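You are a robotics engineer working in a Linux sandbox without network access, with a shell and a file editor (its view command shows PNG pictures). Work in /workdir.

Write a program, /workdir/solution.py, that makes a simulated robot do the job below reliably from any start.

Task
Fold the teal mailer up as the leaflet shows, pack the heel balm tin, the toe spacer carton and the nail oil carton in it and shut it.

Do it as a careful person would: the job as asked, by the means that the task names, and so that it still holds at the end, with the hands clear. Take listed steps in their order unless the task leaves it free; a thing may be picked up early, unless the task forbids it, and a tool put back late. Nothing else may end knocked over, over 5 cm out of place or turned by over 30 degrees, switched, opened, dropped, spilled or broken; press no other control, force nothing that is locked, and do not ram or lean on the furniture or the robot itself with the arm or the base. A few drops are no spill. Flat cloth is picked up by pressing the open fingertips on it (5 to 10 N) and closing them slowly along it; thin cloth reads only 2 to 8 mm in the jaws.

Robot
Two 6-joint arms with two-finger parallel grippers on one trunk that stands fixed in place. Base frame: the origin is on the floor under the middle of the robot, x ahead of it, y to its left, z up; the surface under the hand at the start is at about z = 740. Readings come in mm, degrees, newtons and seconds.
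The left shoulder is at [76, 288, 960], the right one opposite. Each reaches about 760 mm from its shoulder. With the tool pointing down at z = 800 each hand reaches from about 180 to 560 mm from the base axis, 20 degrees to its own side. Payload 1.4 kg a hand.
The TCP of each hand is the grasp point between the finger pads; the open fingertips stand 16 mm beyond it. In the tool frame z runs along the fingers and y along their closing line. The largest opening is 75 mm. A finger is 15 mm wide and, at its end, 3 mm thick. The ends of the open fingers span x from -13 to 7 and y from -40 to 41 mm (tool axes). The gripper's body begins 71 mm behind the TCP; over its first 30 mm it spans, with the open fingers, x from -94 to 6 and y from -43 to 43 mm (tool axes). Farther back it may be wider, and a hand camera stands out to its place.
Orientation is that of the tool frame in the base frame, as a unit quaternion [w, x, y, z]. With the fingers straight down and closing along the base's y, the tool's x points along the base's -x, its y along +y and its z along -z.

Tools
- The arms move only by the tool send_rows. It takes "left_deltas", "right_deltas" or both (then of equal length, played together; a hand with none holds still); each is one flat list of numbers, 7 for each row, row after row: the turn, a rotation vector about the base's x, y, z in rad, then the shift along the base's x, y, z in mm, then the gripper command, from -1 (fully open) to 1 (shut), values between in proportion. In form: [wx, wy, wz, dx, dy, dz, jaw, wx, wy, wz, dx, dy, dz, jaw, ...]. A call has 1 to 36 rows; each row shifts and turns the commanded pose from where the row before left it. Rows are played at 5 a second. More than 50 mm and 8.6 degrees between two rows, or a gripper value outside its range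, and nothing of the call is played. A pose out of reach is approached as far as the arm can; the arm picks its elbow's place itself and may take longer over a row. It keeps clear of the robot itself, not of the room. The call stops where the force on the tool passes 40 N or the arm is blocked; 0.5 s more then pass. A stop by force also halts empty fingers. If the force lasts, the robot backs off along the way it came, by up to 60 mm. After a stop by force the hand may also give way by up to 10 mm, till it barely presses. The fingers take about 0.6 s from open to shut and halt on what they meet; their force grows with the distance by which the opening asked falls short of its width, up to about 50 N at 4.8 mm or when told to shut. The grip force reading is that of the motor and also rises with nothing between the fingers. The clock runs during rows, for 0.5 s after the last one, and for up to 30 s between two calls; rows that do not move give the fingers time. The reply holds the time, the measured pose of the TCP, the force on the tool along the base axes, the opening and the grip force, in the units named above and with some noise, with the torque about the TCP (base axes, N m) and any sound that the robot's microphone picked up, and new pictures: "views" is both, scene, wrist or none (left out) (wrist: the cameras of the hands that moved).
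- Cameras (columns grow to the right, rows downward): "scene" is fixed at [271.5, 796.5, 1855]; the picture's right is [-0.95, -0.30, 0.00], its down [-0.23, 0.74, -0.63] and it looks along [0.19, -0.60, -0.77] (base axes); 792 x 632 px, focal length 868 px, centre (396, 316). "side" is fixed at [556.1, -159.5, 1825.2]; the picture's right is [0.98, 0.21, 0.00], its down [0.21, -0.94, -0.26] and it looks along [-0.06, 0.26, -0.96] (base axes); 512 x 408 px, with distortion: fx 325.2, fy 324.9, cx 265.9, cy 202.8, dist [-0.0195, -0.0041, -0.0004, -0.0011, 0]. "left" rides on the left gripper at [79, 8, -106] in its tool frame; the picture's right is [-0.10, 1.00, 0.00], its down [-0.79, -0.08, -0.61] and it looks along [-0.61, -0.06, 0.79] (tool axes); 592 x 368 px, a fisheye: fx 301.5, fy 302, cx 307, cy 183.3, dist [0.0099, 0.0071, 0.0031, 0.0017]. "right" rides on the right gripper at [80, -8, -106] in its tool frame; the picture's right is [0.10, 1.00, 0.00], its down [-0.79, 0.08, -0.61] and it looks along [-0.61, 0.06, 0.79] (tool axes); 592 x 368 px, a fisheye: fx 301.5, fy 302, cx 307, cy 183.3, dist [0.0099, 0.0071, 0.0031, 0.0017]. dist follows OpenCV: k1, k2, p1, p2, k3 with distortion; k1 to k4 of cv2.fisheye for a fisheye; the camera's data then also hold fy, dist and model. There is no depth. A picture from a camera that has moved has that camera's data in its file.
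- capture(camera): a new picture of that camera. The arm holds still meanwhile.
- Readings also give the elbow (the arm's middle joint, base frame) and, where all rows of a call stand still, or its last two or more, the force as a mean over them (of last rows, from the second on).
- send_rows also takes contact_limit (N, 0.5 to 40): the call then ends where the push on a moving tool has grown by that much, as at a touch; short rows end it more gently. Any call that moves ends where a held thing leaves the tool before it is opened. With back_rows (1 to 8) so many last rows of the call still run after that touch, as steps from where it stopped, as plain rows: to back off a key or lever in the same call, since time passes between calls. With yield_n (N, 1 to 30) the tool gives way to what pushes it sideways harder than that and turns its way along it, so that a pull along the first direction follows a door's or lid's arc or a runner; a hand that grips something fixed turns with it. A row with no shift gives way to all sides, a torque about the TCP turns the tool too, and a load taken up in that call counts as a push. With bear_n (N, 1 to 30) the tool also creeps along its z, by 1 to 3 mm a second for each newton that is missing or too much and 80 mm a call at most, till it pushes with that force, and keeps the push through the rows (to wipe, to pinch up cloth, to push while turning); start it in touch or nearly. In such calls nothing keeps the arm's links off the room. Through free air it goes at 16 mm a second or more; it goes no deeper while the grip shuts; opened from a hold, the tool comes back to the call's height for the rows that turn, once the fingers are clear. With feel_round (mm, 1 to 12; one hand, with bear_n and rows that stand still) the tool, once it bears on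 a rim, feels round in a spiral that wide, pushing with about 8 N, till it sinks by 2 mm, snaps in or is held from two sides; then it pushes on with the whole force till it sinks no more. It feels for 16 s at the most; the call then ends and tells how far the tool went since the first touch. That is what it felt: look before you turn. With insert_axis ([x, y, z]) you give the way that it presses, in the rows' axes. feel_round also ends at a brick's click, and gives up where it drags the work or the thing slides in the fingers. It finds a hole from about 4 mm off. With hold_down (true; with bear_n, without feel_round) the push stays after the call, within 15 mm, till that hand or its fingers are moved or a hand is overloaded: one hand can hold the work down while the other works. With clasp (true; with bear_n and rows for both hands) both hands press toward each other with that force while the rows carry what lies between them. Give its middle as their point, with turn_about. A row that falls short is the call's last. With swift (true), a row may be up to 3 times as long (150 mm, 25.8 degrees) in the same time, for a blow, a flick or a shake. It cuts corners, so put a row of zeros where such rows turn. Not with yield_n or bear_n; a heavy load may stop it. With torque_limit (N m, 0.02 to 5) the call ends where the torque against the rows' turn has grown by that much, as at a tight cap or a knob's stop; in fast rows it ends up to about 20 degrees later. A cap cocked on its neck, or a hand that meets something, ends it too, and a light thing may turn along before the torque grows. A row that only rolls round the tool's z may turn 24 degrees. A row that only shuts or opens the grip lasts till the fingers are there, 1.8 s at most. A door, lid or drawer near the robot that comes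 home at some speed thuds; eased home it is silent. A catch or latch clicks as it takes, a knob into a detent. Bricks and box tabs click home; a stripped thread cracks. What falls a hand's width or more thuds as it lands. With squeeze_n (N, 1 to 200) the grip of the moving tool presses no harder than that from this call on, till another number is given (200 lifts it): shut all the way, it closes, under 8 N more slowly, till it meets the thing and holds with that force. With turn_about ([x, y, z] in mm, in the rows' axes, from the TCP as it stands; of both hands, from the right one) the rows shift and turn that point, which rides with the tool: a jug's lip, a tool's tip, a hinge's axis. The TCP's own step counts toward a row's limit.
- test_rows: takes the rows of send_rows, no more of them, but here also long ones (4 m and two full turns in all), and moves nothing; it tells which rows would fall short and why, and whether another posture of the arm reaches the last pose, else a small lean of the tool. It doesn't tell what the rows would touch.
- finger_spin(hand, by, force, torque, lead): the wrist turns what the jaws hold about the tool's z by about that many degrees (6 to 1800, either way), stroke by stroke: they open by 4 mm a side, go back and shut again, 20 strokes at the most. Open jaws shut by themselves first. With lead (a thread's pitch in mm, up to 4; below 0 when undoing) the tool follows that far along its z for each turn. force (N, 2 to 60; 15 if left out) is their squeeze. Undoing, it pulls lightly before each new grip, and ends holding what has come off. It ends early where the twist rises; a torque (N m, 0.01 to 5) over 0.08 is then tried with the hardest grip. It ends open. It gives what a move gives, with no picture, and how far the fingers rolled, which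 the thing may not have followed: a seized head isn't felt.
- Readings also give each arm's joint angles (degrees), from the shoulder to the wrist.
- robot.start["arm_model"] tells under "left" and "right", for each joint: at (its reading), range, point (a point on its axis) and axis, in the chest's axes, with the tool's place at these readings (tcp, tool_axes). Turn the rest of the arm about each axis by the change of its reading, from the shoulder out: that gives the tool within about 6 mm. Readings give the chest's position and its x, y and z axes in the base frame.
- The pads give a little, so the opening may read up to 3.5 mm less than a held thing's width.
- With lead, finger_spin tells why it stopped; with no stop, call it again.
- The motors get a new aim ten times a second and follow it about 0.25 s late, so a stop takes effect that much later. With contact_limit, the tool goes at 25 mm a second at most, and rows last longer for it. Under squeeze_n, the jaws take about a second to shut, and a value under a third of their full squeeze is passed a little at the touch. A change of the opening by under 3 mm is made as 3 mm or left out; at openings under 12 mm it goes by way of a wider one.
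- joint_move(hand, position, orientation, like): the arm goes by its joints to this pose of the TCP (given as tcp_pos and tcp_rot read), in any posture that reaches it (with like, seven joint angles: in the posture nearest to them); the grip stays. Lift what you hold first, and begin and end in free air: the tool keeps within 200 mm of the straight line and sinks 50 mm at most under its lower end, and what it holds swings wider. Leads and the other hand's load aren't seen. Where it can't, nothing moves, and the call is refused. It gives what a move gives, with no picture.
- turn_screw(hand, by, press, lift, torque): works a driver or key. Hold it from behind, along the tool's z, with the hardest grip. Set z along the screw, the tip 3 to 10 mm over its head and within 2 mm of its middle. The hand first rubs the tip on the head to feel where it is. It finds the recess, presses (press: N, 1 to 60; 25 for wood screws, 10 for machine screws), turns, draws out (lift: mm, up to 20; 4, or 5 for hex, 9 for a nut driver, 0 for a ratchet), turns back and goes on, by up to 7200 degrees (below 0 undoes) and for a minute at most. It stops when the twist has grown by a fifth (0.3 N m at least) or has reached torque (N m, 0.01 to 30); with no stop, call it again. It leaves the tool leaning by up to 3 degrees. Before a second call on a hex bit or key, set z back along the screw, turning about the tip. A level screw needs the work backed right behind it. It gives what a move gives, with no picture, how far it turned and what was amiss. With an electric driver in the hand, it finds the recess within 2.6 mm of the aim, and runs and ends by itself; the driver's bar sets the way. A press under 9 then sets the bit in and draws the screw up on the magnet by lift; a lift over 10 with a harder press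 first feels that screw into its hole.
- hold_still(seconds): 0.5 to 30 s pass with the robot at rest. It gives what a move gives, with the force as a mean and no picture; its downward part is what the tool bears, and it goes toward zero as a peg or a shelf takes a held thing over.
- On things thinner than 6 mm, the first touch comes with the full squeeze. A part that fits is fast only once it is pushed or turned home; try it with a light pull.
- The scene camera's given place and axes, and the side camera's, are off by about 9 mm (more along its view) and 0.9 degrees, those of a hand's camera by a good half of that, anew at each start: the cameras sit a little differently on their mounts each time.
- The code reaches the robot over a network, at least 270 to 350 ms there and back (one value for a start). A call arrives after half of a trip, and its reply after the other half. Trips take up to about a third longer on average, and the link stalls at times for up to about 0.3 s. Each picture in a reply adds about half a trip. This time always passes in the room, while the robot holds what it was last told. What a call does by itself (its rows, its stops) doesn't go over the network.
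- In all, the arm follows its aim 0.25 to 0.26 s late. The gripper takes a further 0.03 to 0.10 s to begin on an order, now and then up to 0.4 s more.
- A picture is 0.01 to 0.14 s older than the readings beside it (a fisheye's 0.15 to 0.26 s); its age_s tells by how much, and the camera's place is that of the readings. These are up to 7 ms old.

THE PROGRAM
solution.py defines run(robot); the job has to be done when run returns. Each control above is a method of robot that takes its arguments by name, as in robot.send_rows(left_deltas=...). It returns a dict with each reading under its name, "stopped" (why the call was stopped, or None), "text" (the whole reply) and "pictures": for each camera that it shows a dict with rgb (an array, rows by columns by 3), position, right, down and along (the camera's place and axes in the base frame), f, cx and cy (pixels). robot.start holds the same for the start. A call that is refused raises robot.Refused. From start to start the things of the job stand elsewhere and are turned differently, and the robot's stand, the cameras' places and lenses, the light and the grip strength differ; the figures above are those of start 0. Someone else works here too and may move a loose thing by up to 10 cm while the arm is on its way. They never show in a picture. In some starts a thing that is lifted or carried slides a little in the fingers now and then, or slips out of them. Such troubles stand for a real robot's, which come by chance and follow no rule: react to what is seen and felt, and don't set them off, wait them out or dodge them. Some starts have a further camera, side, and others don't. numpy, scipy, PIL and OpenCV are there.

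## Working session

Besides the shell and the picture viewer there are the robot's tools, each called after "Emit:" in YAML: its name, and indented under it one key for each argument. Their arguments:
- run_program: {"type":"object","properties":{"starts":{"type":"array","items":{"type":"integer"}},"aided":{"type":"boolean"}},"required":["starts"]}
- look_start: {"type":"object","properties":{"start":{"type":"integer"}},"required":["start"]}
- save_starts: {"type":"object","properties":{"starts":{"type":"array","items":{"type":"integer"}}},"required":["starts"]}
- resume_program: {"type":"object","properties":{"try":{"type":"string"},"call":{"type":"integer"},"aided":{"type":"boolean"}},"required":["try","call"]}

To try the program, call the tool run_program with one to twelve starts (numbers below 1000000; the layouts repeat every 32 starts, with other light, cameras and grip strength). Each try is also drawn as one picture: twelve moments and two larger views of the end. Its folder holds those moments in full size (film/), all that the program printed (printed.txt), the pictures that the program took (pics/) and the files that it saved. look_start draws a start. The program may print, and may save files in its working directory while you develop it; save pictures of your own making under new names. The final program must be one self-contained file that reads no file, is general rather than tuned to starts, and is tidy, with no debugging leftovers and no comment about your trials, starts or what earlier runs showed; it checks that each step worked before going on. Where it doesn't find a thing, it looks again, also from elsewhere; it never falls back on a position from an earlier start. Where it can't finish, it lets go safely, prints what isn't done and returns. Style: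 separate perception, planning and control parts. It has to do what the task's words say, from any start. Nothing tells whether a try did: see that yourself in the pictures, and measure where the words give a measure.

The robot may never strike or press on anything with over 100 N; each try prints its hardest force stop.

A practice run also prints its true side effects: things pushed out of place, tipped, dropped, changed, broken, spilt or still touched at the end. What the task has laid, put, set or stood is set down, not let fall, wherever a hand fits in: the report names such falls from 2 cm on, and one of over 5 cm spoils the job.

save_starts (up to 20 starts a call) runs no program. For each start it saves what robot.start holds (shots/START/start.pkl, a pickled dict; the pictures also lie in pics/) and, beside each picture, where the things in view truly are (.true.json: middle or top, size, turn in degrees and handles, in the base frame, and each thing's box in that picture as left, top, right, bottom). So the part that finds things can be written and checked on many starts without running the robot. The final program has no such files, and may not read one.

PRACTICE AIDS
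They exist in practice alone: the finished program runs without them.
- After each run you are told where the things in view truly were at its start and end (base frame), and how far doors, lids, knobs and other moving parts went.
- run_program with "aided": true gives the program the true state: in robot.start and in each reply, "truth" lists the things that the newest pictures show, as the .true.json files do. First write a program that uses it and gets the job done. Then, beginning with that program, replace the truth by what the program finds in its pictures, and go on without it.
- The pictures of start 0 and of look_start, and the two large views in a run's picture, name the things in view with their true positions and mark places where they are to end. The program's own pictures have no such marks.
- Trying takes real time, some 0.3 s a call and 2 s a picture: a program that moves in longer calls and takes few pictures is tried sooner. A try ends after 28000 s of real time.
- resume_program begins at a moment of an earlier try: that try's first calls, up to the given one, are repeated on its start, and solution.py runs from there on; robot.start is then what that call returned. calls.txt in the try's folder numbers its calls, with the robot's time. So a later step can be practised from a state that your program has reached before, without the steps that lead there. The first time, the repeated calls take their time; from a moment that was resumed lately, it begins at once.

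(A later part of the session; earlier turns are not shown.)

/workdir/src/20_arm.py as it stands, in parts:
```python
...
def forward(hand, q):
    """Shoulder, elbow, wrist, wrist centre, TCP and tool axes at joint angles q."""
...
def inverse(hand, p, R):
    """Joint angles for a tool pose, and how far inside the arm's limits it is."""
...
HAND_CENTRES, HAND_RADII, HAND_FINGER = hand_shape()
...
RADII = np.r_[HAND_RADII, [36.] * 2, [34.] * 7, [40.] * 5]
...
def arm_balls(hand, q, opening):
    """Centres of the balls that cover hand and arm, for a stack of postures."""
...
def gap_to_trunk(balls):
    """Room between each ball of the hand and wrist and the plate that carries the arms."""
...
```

```bash
cd /workdir && cat > dev/fitplate.py <<'E'
import pickle,re,sys
exec(open('src/10_geom.py').read()+open('src/20_arm.py').read())
np.set_printoptions(precision=0,suppress=True,linewidth=200)
O=pickle.load(open('runs/015_start0/probe.pkl','rb')); D=[]
for p,R,t in O:
    m=re.search(r'\(row (\d+): ([^;]*); short by ([\d.]+)',t)
    if not m: continue
    if 'body' not in m[2]: continue
    if int(m[1])==1: continue
    P=p-X*(10*(int(m[1])-1)-float(m[3])); q,_=inverse('left',P,R); B=arm_balls('left',q[None],np.zeros(1))
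    g=gap_to_trunk(B)[0]; i=g.argmin(); f=forward('left',q); D.append((P,R,q,B[0]))
    if len(D)<45: print(P,'wc',f[3],'wr',f[2],'gap %.0f'%g[i],i,B[0,i],RADII[i])
print(len(D),len(HAND_RADII)); pickle.dump(D,open('v/plate.pkl','wb'))
E
python3 dev/fitplate.py
```

```text
[198. 251. 846.] wc [ 241.  258. 1013.] wr [ 247.  257. 1086.] gap 43 77 [142. 182. 953.] 20.0
[208. 286. 834.] wc [275. 275. 992.] wr [ 302.  271. 1060.] gap 59 28 [200. 289. 819.] 1.5
[221. 219. 802.] wc [251. 166. 963.] wr [ 263.  158. 1035.] gap 42 65 [199. 140. 882.] 17.0
[157. 367. 875.] wc [ 152.  432. 1034.] wr [ 159.  442. 1107.] gap 1 13 [144. 386. 894.] 7.0
[209. 383. 797.] wc [265. 423. 955.] wr [ 279.  431. 1027.] gap 52 58 [206. 399. 879.] 17.0
[236. 253. 798.] wc [251. 151. 936.] wr [ 271.  135. 1005.] gap 46 65 [203. 156. 849.] 17.0
[208. 363. 831.] wc [256. 384. 995.] wr [ 269.  390. 1068.] gap 50 58 [203. 362. 915.] 17.0
[208. 262. 860.] wc [ 241.  254. 1029.] wr [ 250.  252. 1102.] gap 55 47 [205. 266. 901.] 11.0
[209. 410. 843.] wc [ 228.  450. 1009.] wr [ 229.  450. 1083.] gap 53 77 [175. 334. 954.] 20.0
[231. 288. 772.] wc [268. 197. 913.] wr [295. 184. 981.] gap 49 65 [206. 197. 836.] 17.0
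[148. 175. 898.] wc [ 196.  224. 1056.] wr [ 207.  218. 1129.] gap 0 0 [142. 169. 884.] 1.5
[210. 315. 828.] wc [249. 336. 994.] wr [ 272.  340. 1064.] gap 32 27 [183. 375. 900.] 12.0
[208.  48. 811.] wc [265. 128. 952.] wr [ 268.  125. 1026.] gap 48 58 [205.  85. 886.] 17.0
[205. 214. 773.] wc [270. 278. 919.] wr [291. 276. 990.] gap 45 77 [204. 158. 900.] 20.0
[176. 146. 819.] wc [233. 138. 981.] wr [ 237.  134. 1055.] gap 27 77 [103. 151. 937.] 20.0
[193. 268. 875.] wc [ 205.  316. 1040.] wr [ 215.  317. 1113.] gap 29 22 [170. 337. 917.] 11.0
[199. 114. 806.] wc [261. 130. 966.] wr [ 272.  121. 1038.] gap 16 77 [158.  49. 922.] 20.0
[189. 274. 779.] wc [244. 314. 937.] wr [ 252.  315. 1011.] gap -10 77 [122. 261. 900.] 20.0
[212. 408. 775.] wc [259. 280. 880.] wr [285. 278. 949.] gap 48 56 [205. 349. 833.] 17.0
[198. 190. 820.] wc [247. 172. 984.] wr [ 249.  171. 1058.] gap 23 77 [139. 243. 933.] 20.0
[215. 262. 834.] wc [230. 319. 996.] wr [ 245.  321. 1068.] gap 25 67 [174. 332. 915.] 17.0
[174.  64. 782.] wc [274. 121. 910.] wr [275. 120. 984.] gap -8 77 [135. 121. 902.] 20.0
[205. 245. 870.] wc [ 223.  211. 1038.] wr [ 224.  211. 1112.] gap 50 47 [197. 240. 911.] 11.0
[131. 183. 874.] wc [ 165.  148. 1039.] wr [ 168.  144. 1113.] gap -5 9 [139. 185. 884.] 5.425
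[180.  32. 769.] wc [234.  32. 933.] wr [ 237.   27. 1006.] gap -20 77 [106.   8. 884.] 20.0
[158. 371. 894.] wc [ 175.  410. 1061.] wr [ 183.  417. 1134.] gap 7 5 [149. 382. 892.] 3.0
[210. 180. 786.] wc [264. 285. 911.] wr [281. 284. 983.] gap 49 58 [206. 232. 851.] 17.0
[210.  65. 781.] wc [257. 213. 854.] wr [251. 216. 927.] gap 47 58 [204. 134. 828.] 17.0
[192. 225. 861.] wc [ 271.  271. 1007.] wr [ 285.  269. 1079.] gap 42 0 [183. 222. 847.] 1.5
[208. 327. 763.] wc [260. 209. 876.] wr [293. 194. 941.] gap 48 56 [205. 275. 828.] 17.0
[188. 161. 866.] wc [224. 274. 990.] wr [ 240.  271. 1063.] gap 18 67 [170. 266. 908.] 17.0
[236.  81. 816.] wc [224.  53. 986.] wr [ 223.   55. 1059.] gap 23 65 [178.  29. 901.] 17.0
[222. 168. 778.] wc [244. 221. 940.] wr [ 244.  221. 1014.] gap 34 77 [194. 100. 896.] 20.0
[202. 168. 781.] wc [269. 186. 938.] wr [ 287.  176. 1009.] gap 22 77 [182.  89. 892.] 20.0
[181. 349. 851.] wc [ 251.  310. 1003.] wr [ 263.  310. 1076.] gap 31 28 [173. 351. 836.] 1.5
[209. 131. 830.] wc [238. 168. 995.] wr [ 238.  168. 1069.] gap 36 77 [160.  67. 942.] 20.0
[238. 381. 801.] wc [244. 408. 970.] wr [ 251.  411. 1044.] gap 51 64 [201. 411. 888.] 17.0
[236. 312. 788.] wc [241. 367. 950.] wr [ 248.  369. 1024.] gap 46 67 [202. 391. 863.] 17.0
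[207. 256. 860.] wc [ 227.  277. 1030.] wr [ 236.  276. 1103.] gap 50 46 [196. 220. 909.] 9.0
[216. 376. 816.] wc [234. 317. 977.] wr [ 242.  317. 1050.] gap 40 65 [197. 290. 889.] 17.0
[182.  32. 867.] wc [ 227.   45. 1033.] wr [ 227.   45. 1107.] gap 33 12 [180.  39. 887.] 7.0
[181.  80. 834.] wc [240.  71. 995.] wr [ 243.   67. 1069.] gap 32 28 [174.  79. 819.] 1.5
[193. 220. 868.] wc [ 258.  240. 1026.] wr [ 264.  238. 1099.] gap 44 28 [185. 216. 853.] 1.5
[168. 228. 764.] wc [272. 230. 901.] wr [297. 222. 970.] gap -13 77 [135. 251. 897.] 20.0
143 78
```

```bash
cd /workdir && python3 - <<'E'
import pickle
exec(open('src/10_geom.py').read()+open('src/20_arm.py').read())
np.set_printoptions(precision=0,suppress=True,linewidth=200)
D=pickle.load(open('v/plate.pkl','rb')); B=np.array([d[3] for d in D]); keep=np.r_[np.arange(72),78,79]
best=[]
for a in range(120,200,10):
  for lo in range(700,900,20):
    for hi in range(840,960,10):
        b=B[:,keep]; g=(np.hypot(np.maximum(b[...,0]-a,0),np.maximum(0,np.maximum(b[...,2]-hi,lo-b[...,2])))-RADII[keep]).min(1)
        best.append((g.max()-np.median(g),a,lo,hi,np.percentile(g,[0,10,50,90,100])))
best.sort(key=lambda t:t[0])
for b in best[:400]:
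    if b[4][2]>0 and b[0]<best[0][0]+30: print(round(b[0],1),b[1:]); 
E
```

```text
13.7 (150, 800, 840, array([11., 22., 40., 50., 53.]))
13.8 (150, 840, 840, array([11., 24., 40., 51., 54.]))
13.8 (150, 760, 840, array([ 8., 22., 40., 50., 53.]))
13.8 (150, 780, 840, array([11., 22., 40., 50., 53.]))
13.8 (150, 700, 840, array([ 5., 22., 40., 50., 53.]))
13.8 (150, 720, 840, array([ 5., 22., 40., 50., 53.]))
13.8 (150, 740, 840, array([ 5., 22., 40., 50., 53.]))
13.8 (150, 820, 840, array([11., 23., 40., 50., 54.]))
13.9 (150, 860, 840, array([11., 26., 41., 51., 55.]))
14.1 (170, 860, 850, array([-0.,  7., 21., 30., 35.]))
14.3 (160, 860, 840, array([10., 17., 33., 42., 47.]))
14.4 (130, 880, 840, array([18., 49., 62., 73., 77.]))
14.5 (140, 700, 840, array([13., 32., 49., 59., 63.]))
14.5 (140, 720, 840, array([13., 32., 49., 59., 63.]))
14.5 (140, 740, 840, array([13., 32., 49., 59., 63.]))
14.5 (140, 760, 840, array([13., 32., 49., 59., 63.]))
14.5 (140, 780, 840, array([13., 32., 49., 59., 63.]))
14.6 (170, 840, 850, array([-2.,  5., 19., 30., 34.]))
14.7 (140, 800, 840, array([13., 32., 49., 59., 63.]))
14.7 (140, 820, 840, array([13., 32., 49., 60., 64.]))
14.7 (170, 820, 850, array([-3.,  5., 19., 29., 34.]))
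14.7 (120, 880, 840, array([20., 56., 72., 82., 86.]))
14.8 (140, 840, 840, array([13., 33., 49., 61., 64.]))
14.9 (140, 860, 840, array([13., 36., 50., 61., 65.]))
14.9 (130, 700, 840, array([13., 41., 58., 69., 73.]))
14.9 (130, 720, 840, array([13., 41., 58., 69., 73.]))
14.9 (130, 740, 840, array([13., 41., 58., 69., 73.]))
14.9 (130, 760, 840, array([13., 41., 58., 69., 73.]))
14.9 (130, 780, 840, array([13., 41., 58., 69., 73.]))
15.0 (180, 860, 860, array([-12.,  -1.,  11.,  20.,  26.]))
15.0 (170, 700, 850, array([-5.,  3., 19., 29., 34.]))
15.0 (170, 720, 850, array([-5.,  3., 19., 29., 34.]))
15.0 (170, 740, 850, array([-5.,  3., 19., 29., 34.]))
15.0 (170, 760, 850, array([-5.,  3., 19., 29., 34.]))
15.0 (170, 780, 850, array([-5.,  3., 19., 29., 34.]))
15.0 (170, 800, 850, array([-5.,  4., 19., 29., 34.]))
15.0 (130, 800, 840, array([13., 42., 58., 69., 73.]))
15.1 (130, 840, 840, array([13., 43., 59., 70., 74.]))
15.1 (130, 820, 840, array([13., 42., 59., 69., 74.]))
15.1 (130, 860, 840, array([13., 45., 60., 70., 75.]))
15.2 (120, 700, 840, array([16., 50., 68., 79., 83.]))
15.2 (120, 720, 840, array([16., 50., 68., 79., 83.]))
15.2 (120, 740, 840, array([16., 50., 68., 79., 83.]))
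15.2 (120, 760, 840, array([16., 50., 68., 79., 83.]))
15.2 (120, 780, 840, array([16., 51., 68., 79., 83.]))
15.2 (160, 700, 850, array([-2., 11., 28., 39., 43.]))
15.2 (160, 720, 850, array([-2., 11., 28., 39., 43.]))
15.2 (160, 740, 850, array([-2., 11., 28., 39., 43.]))
15.2 (160, 760, 850, array([-1., 11., 28., 39., 43.]))
15.2 (160, 780, 850, array([ 0., 11., 28., 39., 43.]))
15.3 (120, 860, 840, array([16., 54., 70., 80., 85.]))
15.3 (120, 840, 840, array([16., 52., 69., 80., 84.]))
15.3 (120, 820, 840, array([16., 52., 68., 79., 84.]))
15.4 (120, 800, 840, array([16., 51., 68., 79., 83.]))
15.4 (160, 800, 850, array([ 0., 12., 28., 39., 43.]))
15.4 (160, 860, 850, array([ 0., 15., 30., 40., 45.]))
15.4 (160, 840, 850, array([ 0., 13., 28., 39., 44.]))
15.4 (160, 820, 850, array([ 0., 12., 28., 39., 44.]))
15.4 (180, 700, 860, array([-12.,  -4.,   8.,  19.,  23.]))
15.4 (180, 720, 860, array([-12.,  -4.,   8.,  19.,  23.]))
15.4 (180, 740, 860, array([-12.,  -4.,   8.,  19.,  23.]))
15.4 (180, 760, 860, array([-12.,  -4.,   8.,  19.,  23.]))
15.4 (180, 780, 860, array([-12.,  -3.,   8.,  19.,  23.]))
15.5 (180, 840, 860, array([-12.,  -2.,   8.,  19.,  24.]))
15.5 (140, 880, 840, array([18., 40., 53., 63., 69.]))
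15.5 (170, 860, 860, array([-10.,   5.,  19.,  29.,  34.]))
15.7 (180, 800, 860, array([-12.,  -3.,   8.,  19.,  23.]))
15.7 (180, 820, 860, array([-12.,  -2.,   8.,  19.,  24.]))
15.7 (150, 860, 850, array([ 3., 25., 39., 49., 55.]))
15.7 (150, 700, 850, array([ 1., 21., 37., 48., 53.]))
15.7 (150, 720, 850, array([ 1., 21., 37., 48., 53.]))
15.7 (150, 740, 850, array([ 1., 21., 37., 48., 53.]))
15.7 (150, 760, 850, array([ 1., 21., 37., 48., 53.]))
15.7 (150, 780, 850, array([ 1., 21., 37., 48., 53.]))
15.8 (140, 860, 850, array([ 4., 33., 49., 59., 65.]))
15.9 (150, 840, 850, array([ 1., 23., 38., 49., 54.]))
15.9 (150, 800, 850, array([ 1., 22., 37., 49., 53.]))
15.9 (150, 820, 850, array([ 1., 22., 38., 49., 54.]))
16.0 (140, 700, 850, array([ 3., 30., 47., 58., 63.]))
16.0 (140, 720, 850, array([ 3., 30., 47., 58., 63.]))
16.0 (140, 740, 850, array([ 3., 30., 47., 58., 63.]))
16.0 (140, 760, 850, array([ 3., 30., 47., 58., 63.]))
16.0 (140, 780, 850, array([ 3., 31., 47., 58., 63.]))
16.0 (160, 860, 860, array([-9., 15., 28., 38., 44.]))
16.0 (140, 840, 850, array([ 3., 32., 48., 58., 64.]))
16.1 (170, 840, 860, array([-10.,   3.,  18.,  27.,  34.]))
16.1 (140, 820, 850, array([ 3., 31., 48., 58., 64.]))
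16.1 (170, 700, 860, array([-10.,   1.,  17.,  27.,  33.]))
16.1 (170, 720, 860, array([-10.,   1.,  17.,  27.,  33.]))
16.1 (170, 740, 860, array([-10.,   1.,  17.,  27.,  33.]))
16.1 (170, 760, 860, array([-10.,   1.,  17.,  27.,  33.]))
16.1 (170, 780, 860, array([-10.,   1.,  17.,  27.,  33.]))
16.1 (130, 840, 850, array([ 3., 41., 58., 68., 74.]))
16.1 (140, 800, 850, array([ 3., 31., 47., 58., 63.]))
16.2 (130, 700, 850, array([ 3., 40., 57., 67., 73.]))
16.2 (130, 720, 850, array([ 3., 40., 57., 67., 73.]))
16.2 (130, 740, 850, array([ 3., 40., 57., 67., 73.]))
16.2 (130, 760, 850, array([ 3., 40., 57., 67., 73.]))
16.2 (130, 780, 850, array([ 3., 41., 57., 67., 73.]))
16.3 (170, 800, 860, array([-10.,   2.,  17.,  27.,  33.]))
16.4 (120, 880, 860, array([10., 53., 69., 80., 85.]))
16.4 (130, 860, 850, array([ 4., 42., 58., 68., 75.]))
16.4 (160, 840, 840, array([ 8., 17., 31., 41., 47.]))
16.4 (130, 800, 850, array([ 3., 41., 57., 68., 73.]))
16.4 (130, 820, 850, array([ 3., 41., 57., 68., 74.]))
16.4 (170, 820, 860, array([-10.,   2.,  17.,  27.,  34.]))
16.5 (160, 860, 880, array([-12.,  10.,  26.,  37.,  42.]))
16.5 (170, 880, 840, array([ 9., 19., 30., 38., 46.]))
16.5 (120, 860, 850, array([ 8., 52., 68., 78., 85.]))
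16.5 (130, 880, 850, array([12., 47., 60., 72., 77.]))
16.6 (120, 840, 850, array([ 8., 51., 67., 78., 84.]))
16.6 (180, 840, 880, array([-12.,  -4.,   6.,  15.,  22.]))
16.6 (120, 880, 850, array([14., 56., 70., 81., 86.]))
16.6 (120, 700, 850, array([ 8., 49., 67., 77., 83.]))
16.6 (120, 720, 850, array([ 8., 49., 67., 77., 83.]))
16.6 (120, 740, 850, array([ 8., 49., 67., 77., 83.]))
16.6 (120, 760, 850, array([ 8., 49., 67., 77., 83.]))
16.6 (120, 780, 850, array([ 8., 50., 67., 77., 83.]))
16.7 (170, 860, 880, array([-12.,   1.,  16.,  27.,  33.]))
16.7 (160, 860, 870, array([-11.,  12.,  27.,  38.,  44.]))
16.7 (150, 880, 840, array([13., 32., 45., 54., 61.]))
16.7 (150, 860, 870, array([-11.,  21.,  37.,  47.,  53.]))
16.8 (160, 840, 860, array([-9., 12., 27., 37., 44.]))
16.8 (180, 840, 870, array([-12.,  -4.,   7.,  17.,  24.]))
16.8 (120, 800, 850, array([ 8., 50., 67., 77., 83.]))
16.8 (160, 820, 840, array([ 7., 16., 30., 41., 47.]))
16.8 (140, 860, 870, array([-9., 31., 46., 56., 63.]))
16.8 (130, 860, 870, array([-3., 40., 56., 66., 73.]))
16.8 (160, 820, 860, array([-9., 12., 27., 37., 44.]))
16.9 (170, 840, 880, array([-12.,   0.,  15.,  25.,  32.]))
16.9 (120, 820, 850, array([ 8., 51., 67., 77., 84.]))
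16.9 (180, 800, 870, array([-12.,  -4.,   7.,  16.,  23.]))
16.9 (160, 840, 880, array([-12.,  10.,  25.,  35.,  42.]))
16.9 (180, 700, 870, array([-12.,  -4.,   6.,  16.,  23.]))
16.9 (180, 720, 870, array([-12.,  -4.,   6.,  16.,  23.]))
16.9 (180, 740, 870, array([-12.,  -4.,   6.,  16.,  23.]))
16.9 (180, 760, 870, array([-12.,  -4.,   6.,  16.,  23.]))
16.9 (180, 780, 870, array([-12.,  -4.,   6.,  16.,  23.]))
16.9 (150, 860, 860, array([-3., 22., 37., 48., 54.]))
17.0 (170, 860, 870, array([-12.,   4.,  17.,  29.,  34.]))
17.0 (180, 820, 880, array([-12.,  -4.,   5.,  14.,  22.]))
17.0 (150, 860, 880, array([-12.,  19.,  35.,  46.,  52.]))
17.0 (150, 840, 860, array([-3., 21., 37., 47., 54.]))
17.0 (160, 800, 840, array([ 5., 15., 30., 41., 47.]))
17.0 (160, 880, 840, array([10., 25., 37., 45., 54.]))
17.0 (180, 840, 890, array([-15.,  -7.,   5.,  14.,  22.]))
17.1 (160, 700, 860, array([-9., 11., 26., 37., 43.]))
17.1 (160, 720, 860, array([-9., 11., 26., 37., 43.]))
17.1 (160, 740, 860, array([-9., 11., 26., 37., 43.]))
17.1 (160, 760, 860, array([-9., 11., 26., 37., 43.]))
17.1 (160, 780, 860, array([-9., 11., 26., 37., 43.]))
17.1 (160, 800, 860, array([-9., 12., 26., 37., 43.]))
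17.1 (170, 820, 880, array([-12.,  -0.,  15.,  24.,  32.]))
17.1 (180, 820, 870, array([-12.,  -4.,   7.,  16.,  24.]))
17.2 (150, 840, 880, array([-12.,  19.,  35.,  44.,  52.]))
17.2 (120, 860, 870, array([ 4., 50., 66., 76., 83.]))
17.3 (140, 860, 860, array([-2., 32., 47., 58., 64.]))
17.3 (130, 860, 860, array([-1., 42., 57., 67., 74.]))
17.3 (160, 760, 840, array([-1., 13., 30., 41., 47.]))
17.3 (160, 780, 840, array([ 4., 14., 30., 41., 47.]))
17.3 (180, 860, 870, array([-12.,  -3.,   8.,  19.,  26.]))
17.4 (120, 860, 860, array([ 5., 51., 67., 77., 84.]))
17.4 (150, 800, 860, array([-3., 21., 36., 47., 53.]))
17.4 (160, 700, 840, array([-2., 13., 30., 41., 47.]))
17.4 (160, 720, 840, array([-2., 13., 30., 41., 47.]))
17.4 (160, 740, 840, array([-2., 13., 30., 41., 47.]))
17.4 (170, 840, 890, array([-15.,  -1.,  14.,  23.,  32.]))
17.4 (160, 820, 880, array([-12.,   9.,  25.,  33.,  42.]))
17.5 (150, 700, 860, array([-3., 20., 36., 46., 53.]))
17.5 (150, 720, 860, array([-3., 20., 36., 46., 53.]))
17.5 (150, 740, 860, array([-3., 20., 36., 46., 53.]))
17.5 (150, 760, 860, array([-3., 20., 36., 46., 53.]))
17.5 (150, 780, 860, array([-3., 21., 36., 46., 53.]))
17.5 (170, 800, 880, array([-12.,  -0.,  15.,  24.,  32.]))
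17.5 (150, 860, 890, array([-12.,  18.,  34.,  45.,  52.]))
17.5 (160, 860, 890, array([-13.,   9.,  25.,  35.,  42.]))
17.5 (140, 700, 860, array([-2., 29., 46., 56., 63.]))
17.5 (140, 720, 860, array([-2., 29., 46., 56., 63.]))
17.5 (140, 740, 860, array([-2., 29., 46., 56., 63.]))
17.5 (140, 760, 860, array([-2., 29., 46., 56., 63.]))
17.5 (140, 780, 860, array([-2., 29., 46., 56., 63.]))
17.5 (160, 840, 870, array([-11.,  11.,  26.,  36.,  44.]))
17.5 (150, 820, 860, array([-3., 21., 36., 47., 54.]))
17.5 (180, 800, 880, array([-12.,  -5.,   5.,  14.,  22.]))
17.5 (140, 860, 880, array([-9., 29., 45., 55., 62.]))
17.6 (140, 840, 860, array([-2., 31., 46., 57., 64.]))
17.6 (140, 840, 880, array([-9., 29., 44., 54., 62.]))
17.6 (150, 820, 880, array([-12.,  19.,  34.,  43.,  52.]))
17.6 (160, 800, 880, array([-12.,   9.,  24.,  33.,  42.]))
17.7 (170, 700, 880, array([-12.,  -1.,  14.,  24.,  32.]))
17.7 (170, 720, 880, array([-12.,  -1.,  14.,  24.,  32.]))
17.7 (170, 740, 880, array([-12.,  -1.,  14.,  24.,  32.]))
17.7 (170, 760, 880, array([-12.,  -1.,  14.,  24.,  32.]))
17.7 (170, 780, 880, array([-12.,  -1.,  14.,  24.,  32.]))
17.7 (140, 800, 860, array([-2., 31., 46., 56., 63.]))
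17.7 (130, 880, 860, array([ 5., 43., 59., 71., 77.]))
17.7 (150, 840, 870, array([-11.,  20.,  36.,  46.,  53.]))
17.7 (140, 840, 870, array([-9., 30., 46., 55., 63.]))
17.7 (180, 820, 890, array([-15.,  -7.,   4.,  13.,  22.]))
17.7 (130, 840, 860, array([-2., 41., 56., 67., 74.]))
17.7 (180, 800, 890, array([-15.,  -7.,   4.,  13.,  22.]))
17.7 (180, 700, 880, array([-12.,  -5.,   4.,  14.,  22.]))
17.7 (180, 720, 880, array([-12.,  -5.,   4.,  14.,  22.]))
17.7 (180, 740, 880, array([-12.,  -5.,   4.,  14.,  22.]))
17.7 (180, 760, 880, array([-12.,  -5.,   4.,  14.,  22.]))
17.7 (180, 780, 880, array([-12.,  -5.,   4.,  14.,  22.]))
17.7 (170, 840, 870, array([-12.,   2.,  16.,  26.,  34.]))
17.7 (120, 840, 860, array([ 5., 51., 66., 77., 84.]))
17.8 (150, 800, 880, array([-12.,  19.,  34.,  43.,  52.]))
17.8 (130, 860, 880, array([-4., 39., 55., 65., 72.]))
17.8 (120, 840, 870, array([ 4., 49., 65., 75., 83.]))
17.9 (140, 820, 880, array([-9., 29., 44., 53., 62.]))
17.9 (150, 700, 880, array([-12.,  18.,  34.,  42.,  52.]))
17.9 (150, 720, 880, array([-12.,  18.,  34.,  42.,  52.]))
17.9 (150, 740, 880, array([-12.,  18.,  34.,  42.,  52.]))
17.9 (150, 760, 880, array([-12.,  18.,  34.,  42.,  52.]))
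17.9 (150, 780, 880, array([-12.,  18.,  34.,  43.,  52.]))
17.9 (140, 820, 860, array([-2., 31., 46., 57., 64.]))
17.9 (160, 700, 880, array([-12.,   8.,  24.,  33.,  42.]))
17.9 (160, 720, 880, array([-12.,   8.,  24.,  33.,  42.]))
17.9 (160, 740, 880, array([-12.,   8.,  24.,  33.,  42.]))
17.9 (160, 760, 880, array([-12.,   8.,  24.,  33.,  42.]))
17.9 (160, 780, 880, array([-12.,   8.,  24.,  33.,  42.]))
17.9 (160, 860, 900, array([-14.,   8.,  24.,  35.,  42.]))
17.9 (140, 860, 890, array([-9., 28., 44., 55., 62.]))
17.9 (160, 840, 890, array([-13.,   9.,  24.,  33.,  42.]))
17.9 (130, 840, 870, array([-3., 40., 55., 65., 73.]))
18.0 (130, 840, 880, array([-4., 39., 54., 64., 72.]))
18.0 (170, 820, 890, array([-15.,  -1.,  14.,  22.,  32.]))
18.0 (130, 820, 860, array([-2., 41., 56., 67., 74.]))
18.0 (140, 880, 850, array([ 9., 38., 51., 62., 69.]))
18.0 (180, 700, 890, array([-15.,  -7.,   4.,  12.,  22.]))
18.0 (180, 720, 890, array([-15.,  -7.,   4.,  12.,  22.]))
18.0 (180, 740, 890, array([-15.,  -7.,   4.,  12.,  22.]))
18.0 (180, 760, 890, array([-15.,  -7.,   4.,  12.,  22.]))
18.0 (180, 780, 890, array([-15.,  -7.,   4.,  13.,  22.]))
18.1 (170, 800, 890, array([-15.,  -2.,  14.,  22.,  32.]))
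18.1 (130, 700, 860, array([-2., 39., 55., 66., 73.]))
18.1 (130, 720, 860, array([-2., 39., 55., 66., 73.]))
18.1 (130, 740, 860, array([-2., 39., 55., 66., 73.]))
18.1 (130, 760, 860, array([-2., 39., 55., 66., 73.]))
18.1 (130, 780, 860, array([-2., 39., 55., 66., 73.]))
18.1 (170, 700, 870, array([-12.,  -0.,  15.,  26.,  33.]))
18.1 (170, 720, 870, array([-12.,  -0.,  15.,  26.,  33.]))
18.1 (170, 740, 870, array([-12.,  -0.,  15.,  26.,  33.]))
18.1 (170, 760, 870, array([-12.,   0.,  15.,  26.,  33.]))
18.1 (170, 780, 870, array([-12.,   1.,  15.,  26.,  33.]))
18.1 (190, 860, 860, array([-17.,  -5.,   2.,  12.,  21.]))
18.1 (120, 880, 870, array([ 7., 50., 67., 79., 85.]))
18.1 (130, 800, 860, array([-2., 40., 55., 66., 73.]))
18.1 (120, 860, 880, array([ 3., 48., 64., 74., 82.]))
18.1 (120, 820, 870, array([ 4., 49., 65., 74., 83.]))
18.2 (170, 860, 840, array([ 3., 12., 24., 33., 43.]))
18.2 (140, 800, 880, array([-9., 28., 44., 53., 62.]))
18.2 (190, 860, 870, array([-17.,  -7.,   0.,  10.,  18.]))
18.2 (120, 700, 860, array([ 5., 49., 65., 76., 83.]))
18.2 (120, 720, 860, array([ 5., 49., 65., 76., 83.]))
18.2 (120, 740, 860, array([ 5., 49., 65., 76., 83.]))
18.2 (120, 760, 860, array([ 5., 49., 65., 76., 83.]))
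18.2 (120, 780, 860, array([ 5., 49., 65., 76., 83.]))
18.2 (170, 800, 870, array([-12.,   2.,  15.,  26.,  33.]))
18.2 (120, 840, 880, array([ 3., 48., 64., 73., 82.]))
18.2 (150, 840, 890, array([-12.,  18.,  34.,  42.,  52.]))
18.2 (170, 700, 890, array([-15.,  -2.,  14.,  21.,  32.]))
18.2 (170, 720, 890, array([-15.,  -2.,  14.,  21.,  32.]))
18.2 (170, 740, 890, array([-15.,  -2.,  14.,  21.,  32.]))
18.2 (170, 760, 890, array([-15.,  -2.,  14.,  21.,  32.]))
18.2 (170, 780, 890, array([-15.,  -2.,  14.,  22.,  32.]))
18.2 (170, 860, 890, array([-15.,  -1.,  15.,  26.,  33.]))
18.2 (130, 860, 890, array([-5., 37., 54., 64., 72.]))
18.2 (140, 840, 890, array([-9., 28., 44., 52., 62.]))
18.2 (150, 860, 900, array([-14.,  16.,  34.,  44.,  52.]))
18.2 (180, 840, 900, array([-17.,  -9.,   4.,  13.,  22.]))
18.2 (120, 800, 860, array([ 5., 50., 65., 76., 83.]))
18.2 (120, 860, 890, array([ 2., 47., 64., 74., 82.]))
18.3 (180, 860, 850, array([-6.,  3., 12., 22., 31.]))
18.3 (130, 820, 870, array([-3., 39., 55., 65., 73.]))
18.3 (150, 820, 870, array([-11.,  20.,  35.,  45.,  53.]))
18.3 (140, 820, 870, array([-9., 30., 45., 55., 63.]))
18.3 (140, 700, 880, array([-9., 27., 44., 52., 62.]))
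18.3 (140, 720, 880, array([-9., 27., 44., 52., 62.]))
18.3 (140, 740, 880, array([-9., 27., 44., 52., 62.]))
18.3 (140, 760, 880, array([-9., 27., 44., 52., 62.]))
18.3 (140, 780, 880, array([-9., 27., 44., 53., 62.]))
18.3 (180, 880, 840, array([ 4., 15., 22., 32., 41.]))
18.3 (130, 820, 880, array([-4., 39., 54., 62., 72.]))
18.4 (170, 820, 870, array([-12.,   2.,  15.,  26.,  34.]))
18.4 (140, 860, 900, array([-14.,  26.,  43.,  54.,  62.]))
18.4 (140, 800, 870, array([-9., 30., 45., 55., 63.]))
18.4 (160, 820, 890, array([-13.,   9.,  23.,  32.,  42.]))
18.4 (120, 820, 860, array([ 5., 51., 65., 77., 84.]))
18.5 (160, 700, 870, array([-11.,   9.,  25.,  36.,  43.]))
18.5 (160, 720, 870, array([-11.,   9.,  25.,  36.,  43.]))
18.5 (160, 740, 870, array([-11.,   9.,  25.,  36.,  43.]))
18.5 (160, 760, 870, array([-11.,   9.,  25.,  36.,  43.]))
18.5 (160, 780, 870, array([-11.,  10.,  25.,  36.,  43.]))
18.5 (150, 800, 870, array([-11.,  20.,  35.,  45.,  53.]))
18.5 (160, 800, 870, array([-11.,  11.,  25.,  36.,  43.]))
18.5 (180, 860, 880, array([-12.,  -4.,   7.,  18.,  26.]))
18.5 (180, 820, 900, array([-17.,  -9.,   3.,  11.,  22.]))
18.5 (120, 800, 870, array([ 4., 49., 64., 74., 83.]))
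18.5 (160, 820, 870, array([-11.,  11.,  25.,  36.,  44.]))
18.5 (130, 800, 870, array([-3., 39., 55., 65., 73.]))
18.6 (160, 860, 910, array([-17.,   5.,  23.,  35.,  42.]))
18.6 (150, 700, 870, array([-11.,  19.,  35.,  45.,  53.]))
18.6 (150, 720, 870, array([-11.,  19.,  35.,  45.,  53.]))
18.6 (150, 740, 870, array([-11.,  19.,  35.,  45.,  53.]))
18.6 (150, 760, 870, array([-11.,  19.,  35.,  45.,  53.]))
18.6 (150, 780, 870, array([-11.,  19.,  35.,  45.,  53.]))
18.6 (130, 700, 870, array([-3., 38., 54., 64., 73.]))
18.6 (130, 720, 870, array([-3., 38., 54., 64., 73.]))
18.6 (130, 740, 870, array([-3., 38., 54., 64., 73.]))
18.6 (130, 760, 870, array([-3., 38., 54., 64., 73.]))
18.6 (130, 780, 870, array([-3., 38., 54., 64., 73.]))
18.6 (130, 840, 890, array([-5., 37., 53., 61., 72.]))
18.6 (130, 860, 900, array([-9., 36., 53., 64., 72.]))
18.6 (160, 800, 890, array([-13.,   8.,  23.,  31.,  42.]))
18.7 (180, 800, 900, array([-17.,  -9.,   3.,  10.,  22.]))
18.7 (140, 700, 870, array([-9., 29., 45., 55., 63.]))
18.7 (140, 720, 870, array([-9., 29., 45., 55., 63.]))
18.7 (140, 740, 870, array([-9., 29., 45., 55., 63.]))
18.7 (140, 760, 870, array([-9., 29., 45., 55., 63.]))
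18.7 (140, 780, 870, array([-9., 29., 45., 55., 63.]))
18.8 (130, 800, 880, array([-4., 38., 53., 62., 72.]))
18.8 (120, 840, 890, array([ 2., 47., 63., 71., 82.]))
18.8 (120, 700, 870, array([ 4., 48., 64., 73., 83.]))
18.8 (120, 720, 870, array([ 4., 48., 64., 73., 83.]))
18.8 (120, 740, 870, array([ 4., 48., 64., 73., 83.]))
18.8 (120, 760, 870, array([ 4., 48., 64., 73., 83.]))
18.8 (120, 780, 870, array([ 4., 48., 64., 73., 83.]))
18.8 (130, 700, 880, array([-4., 37., 53., 62., 72.]))
18.8 (130, 720, 880, array([-4., 37., 53., 62., 72.]))
18.8 (130, 740, 880, array([-4., 37., 53., 62., 72.]))
18.8 (130, 760, 880, array([-4., 37., 53., 62., 72.]))
18.8 (130, 780, 880, array([-4., 37., 53., 62., 72.]))
18.9 (170, 860, 900, array([-17.,  -2.,  14.,  25.,  33.]))
18.9 (120, 800, 880, array([ 3., 48., 63., 72., 82.]))
18.9 (120, 820, 880, array([ 3., 48., 63., 72., 82.]))
18.9 (170, 840, 900, array([-17.,  -2.,  13.,  22.,  32.]))
18.9 (120, 860, 900, array([-3., 46., 63., 73., 82.]))
18.9 (180, 780, 900, array([-17.,  -9.,   3.,  10.,  22.]))
19.0 (160, 700, 890, array([-13.,   7.,  23.,  31.,  42.]))
19.0 (160, 720, 890, array([-13.,   7.,  23.,  31.,  42.]))
19.0 (160, 740, 890, array([-13.,   7.,  23.,  31.,  42.]))
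19.0 (160, 760, 890, array([-13.,   7.,  23.,  31.,  42.]))
19.0 (160, 780, 890, array([-13.,   7.,  23.,  31.,  42.]))
19.0 (160, 840, 900, array([-14.,   8.,  23.,  32.,  42.]))
19.0 (150, 820, 890, array([-12.,  18.,  33.,  41.,  52.]))
19.0 (180, 700, 900, array([-17.,  -9.,   3.,  10.,  22.]))
19.0 (180, 720, 900, array([-17.,  -9.,   3.,  10.,  22.]))
19.0 (180, 740, 900, array([-17.,  -9.,   3.,  10.,  22.]))
19.0 (180, 760, 900, array([-17.,  -9.,   3.,  10.,  22.]))
```

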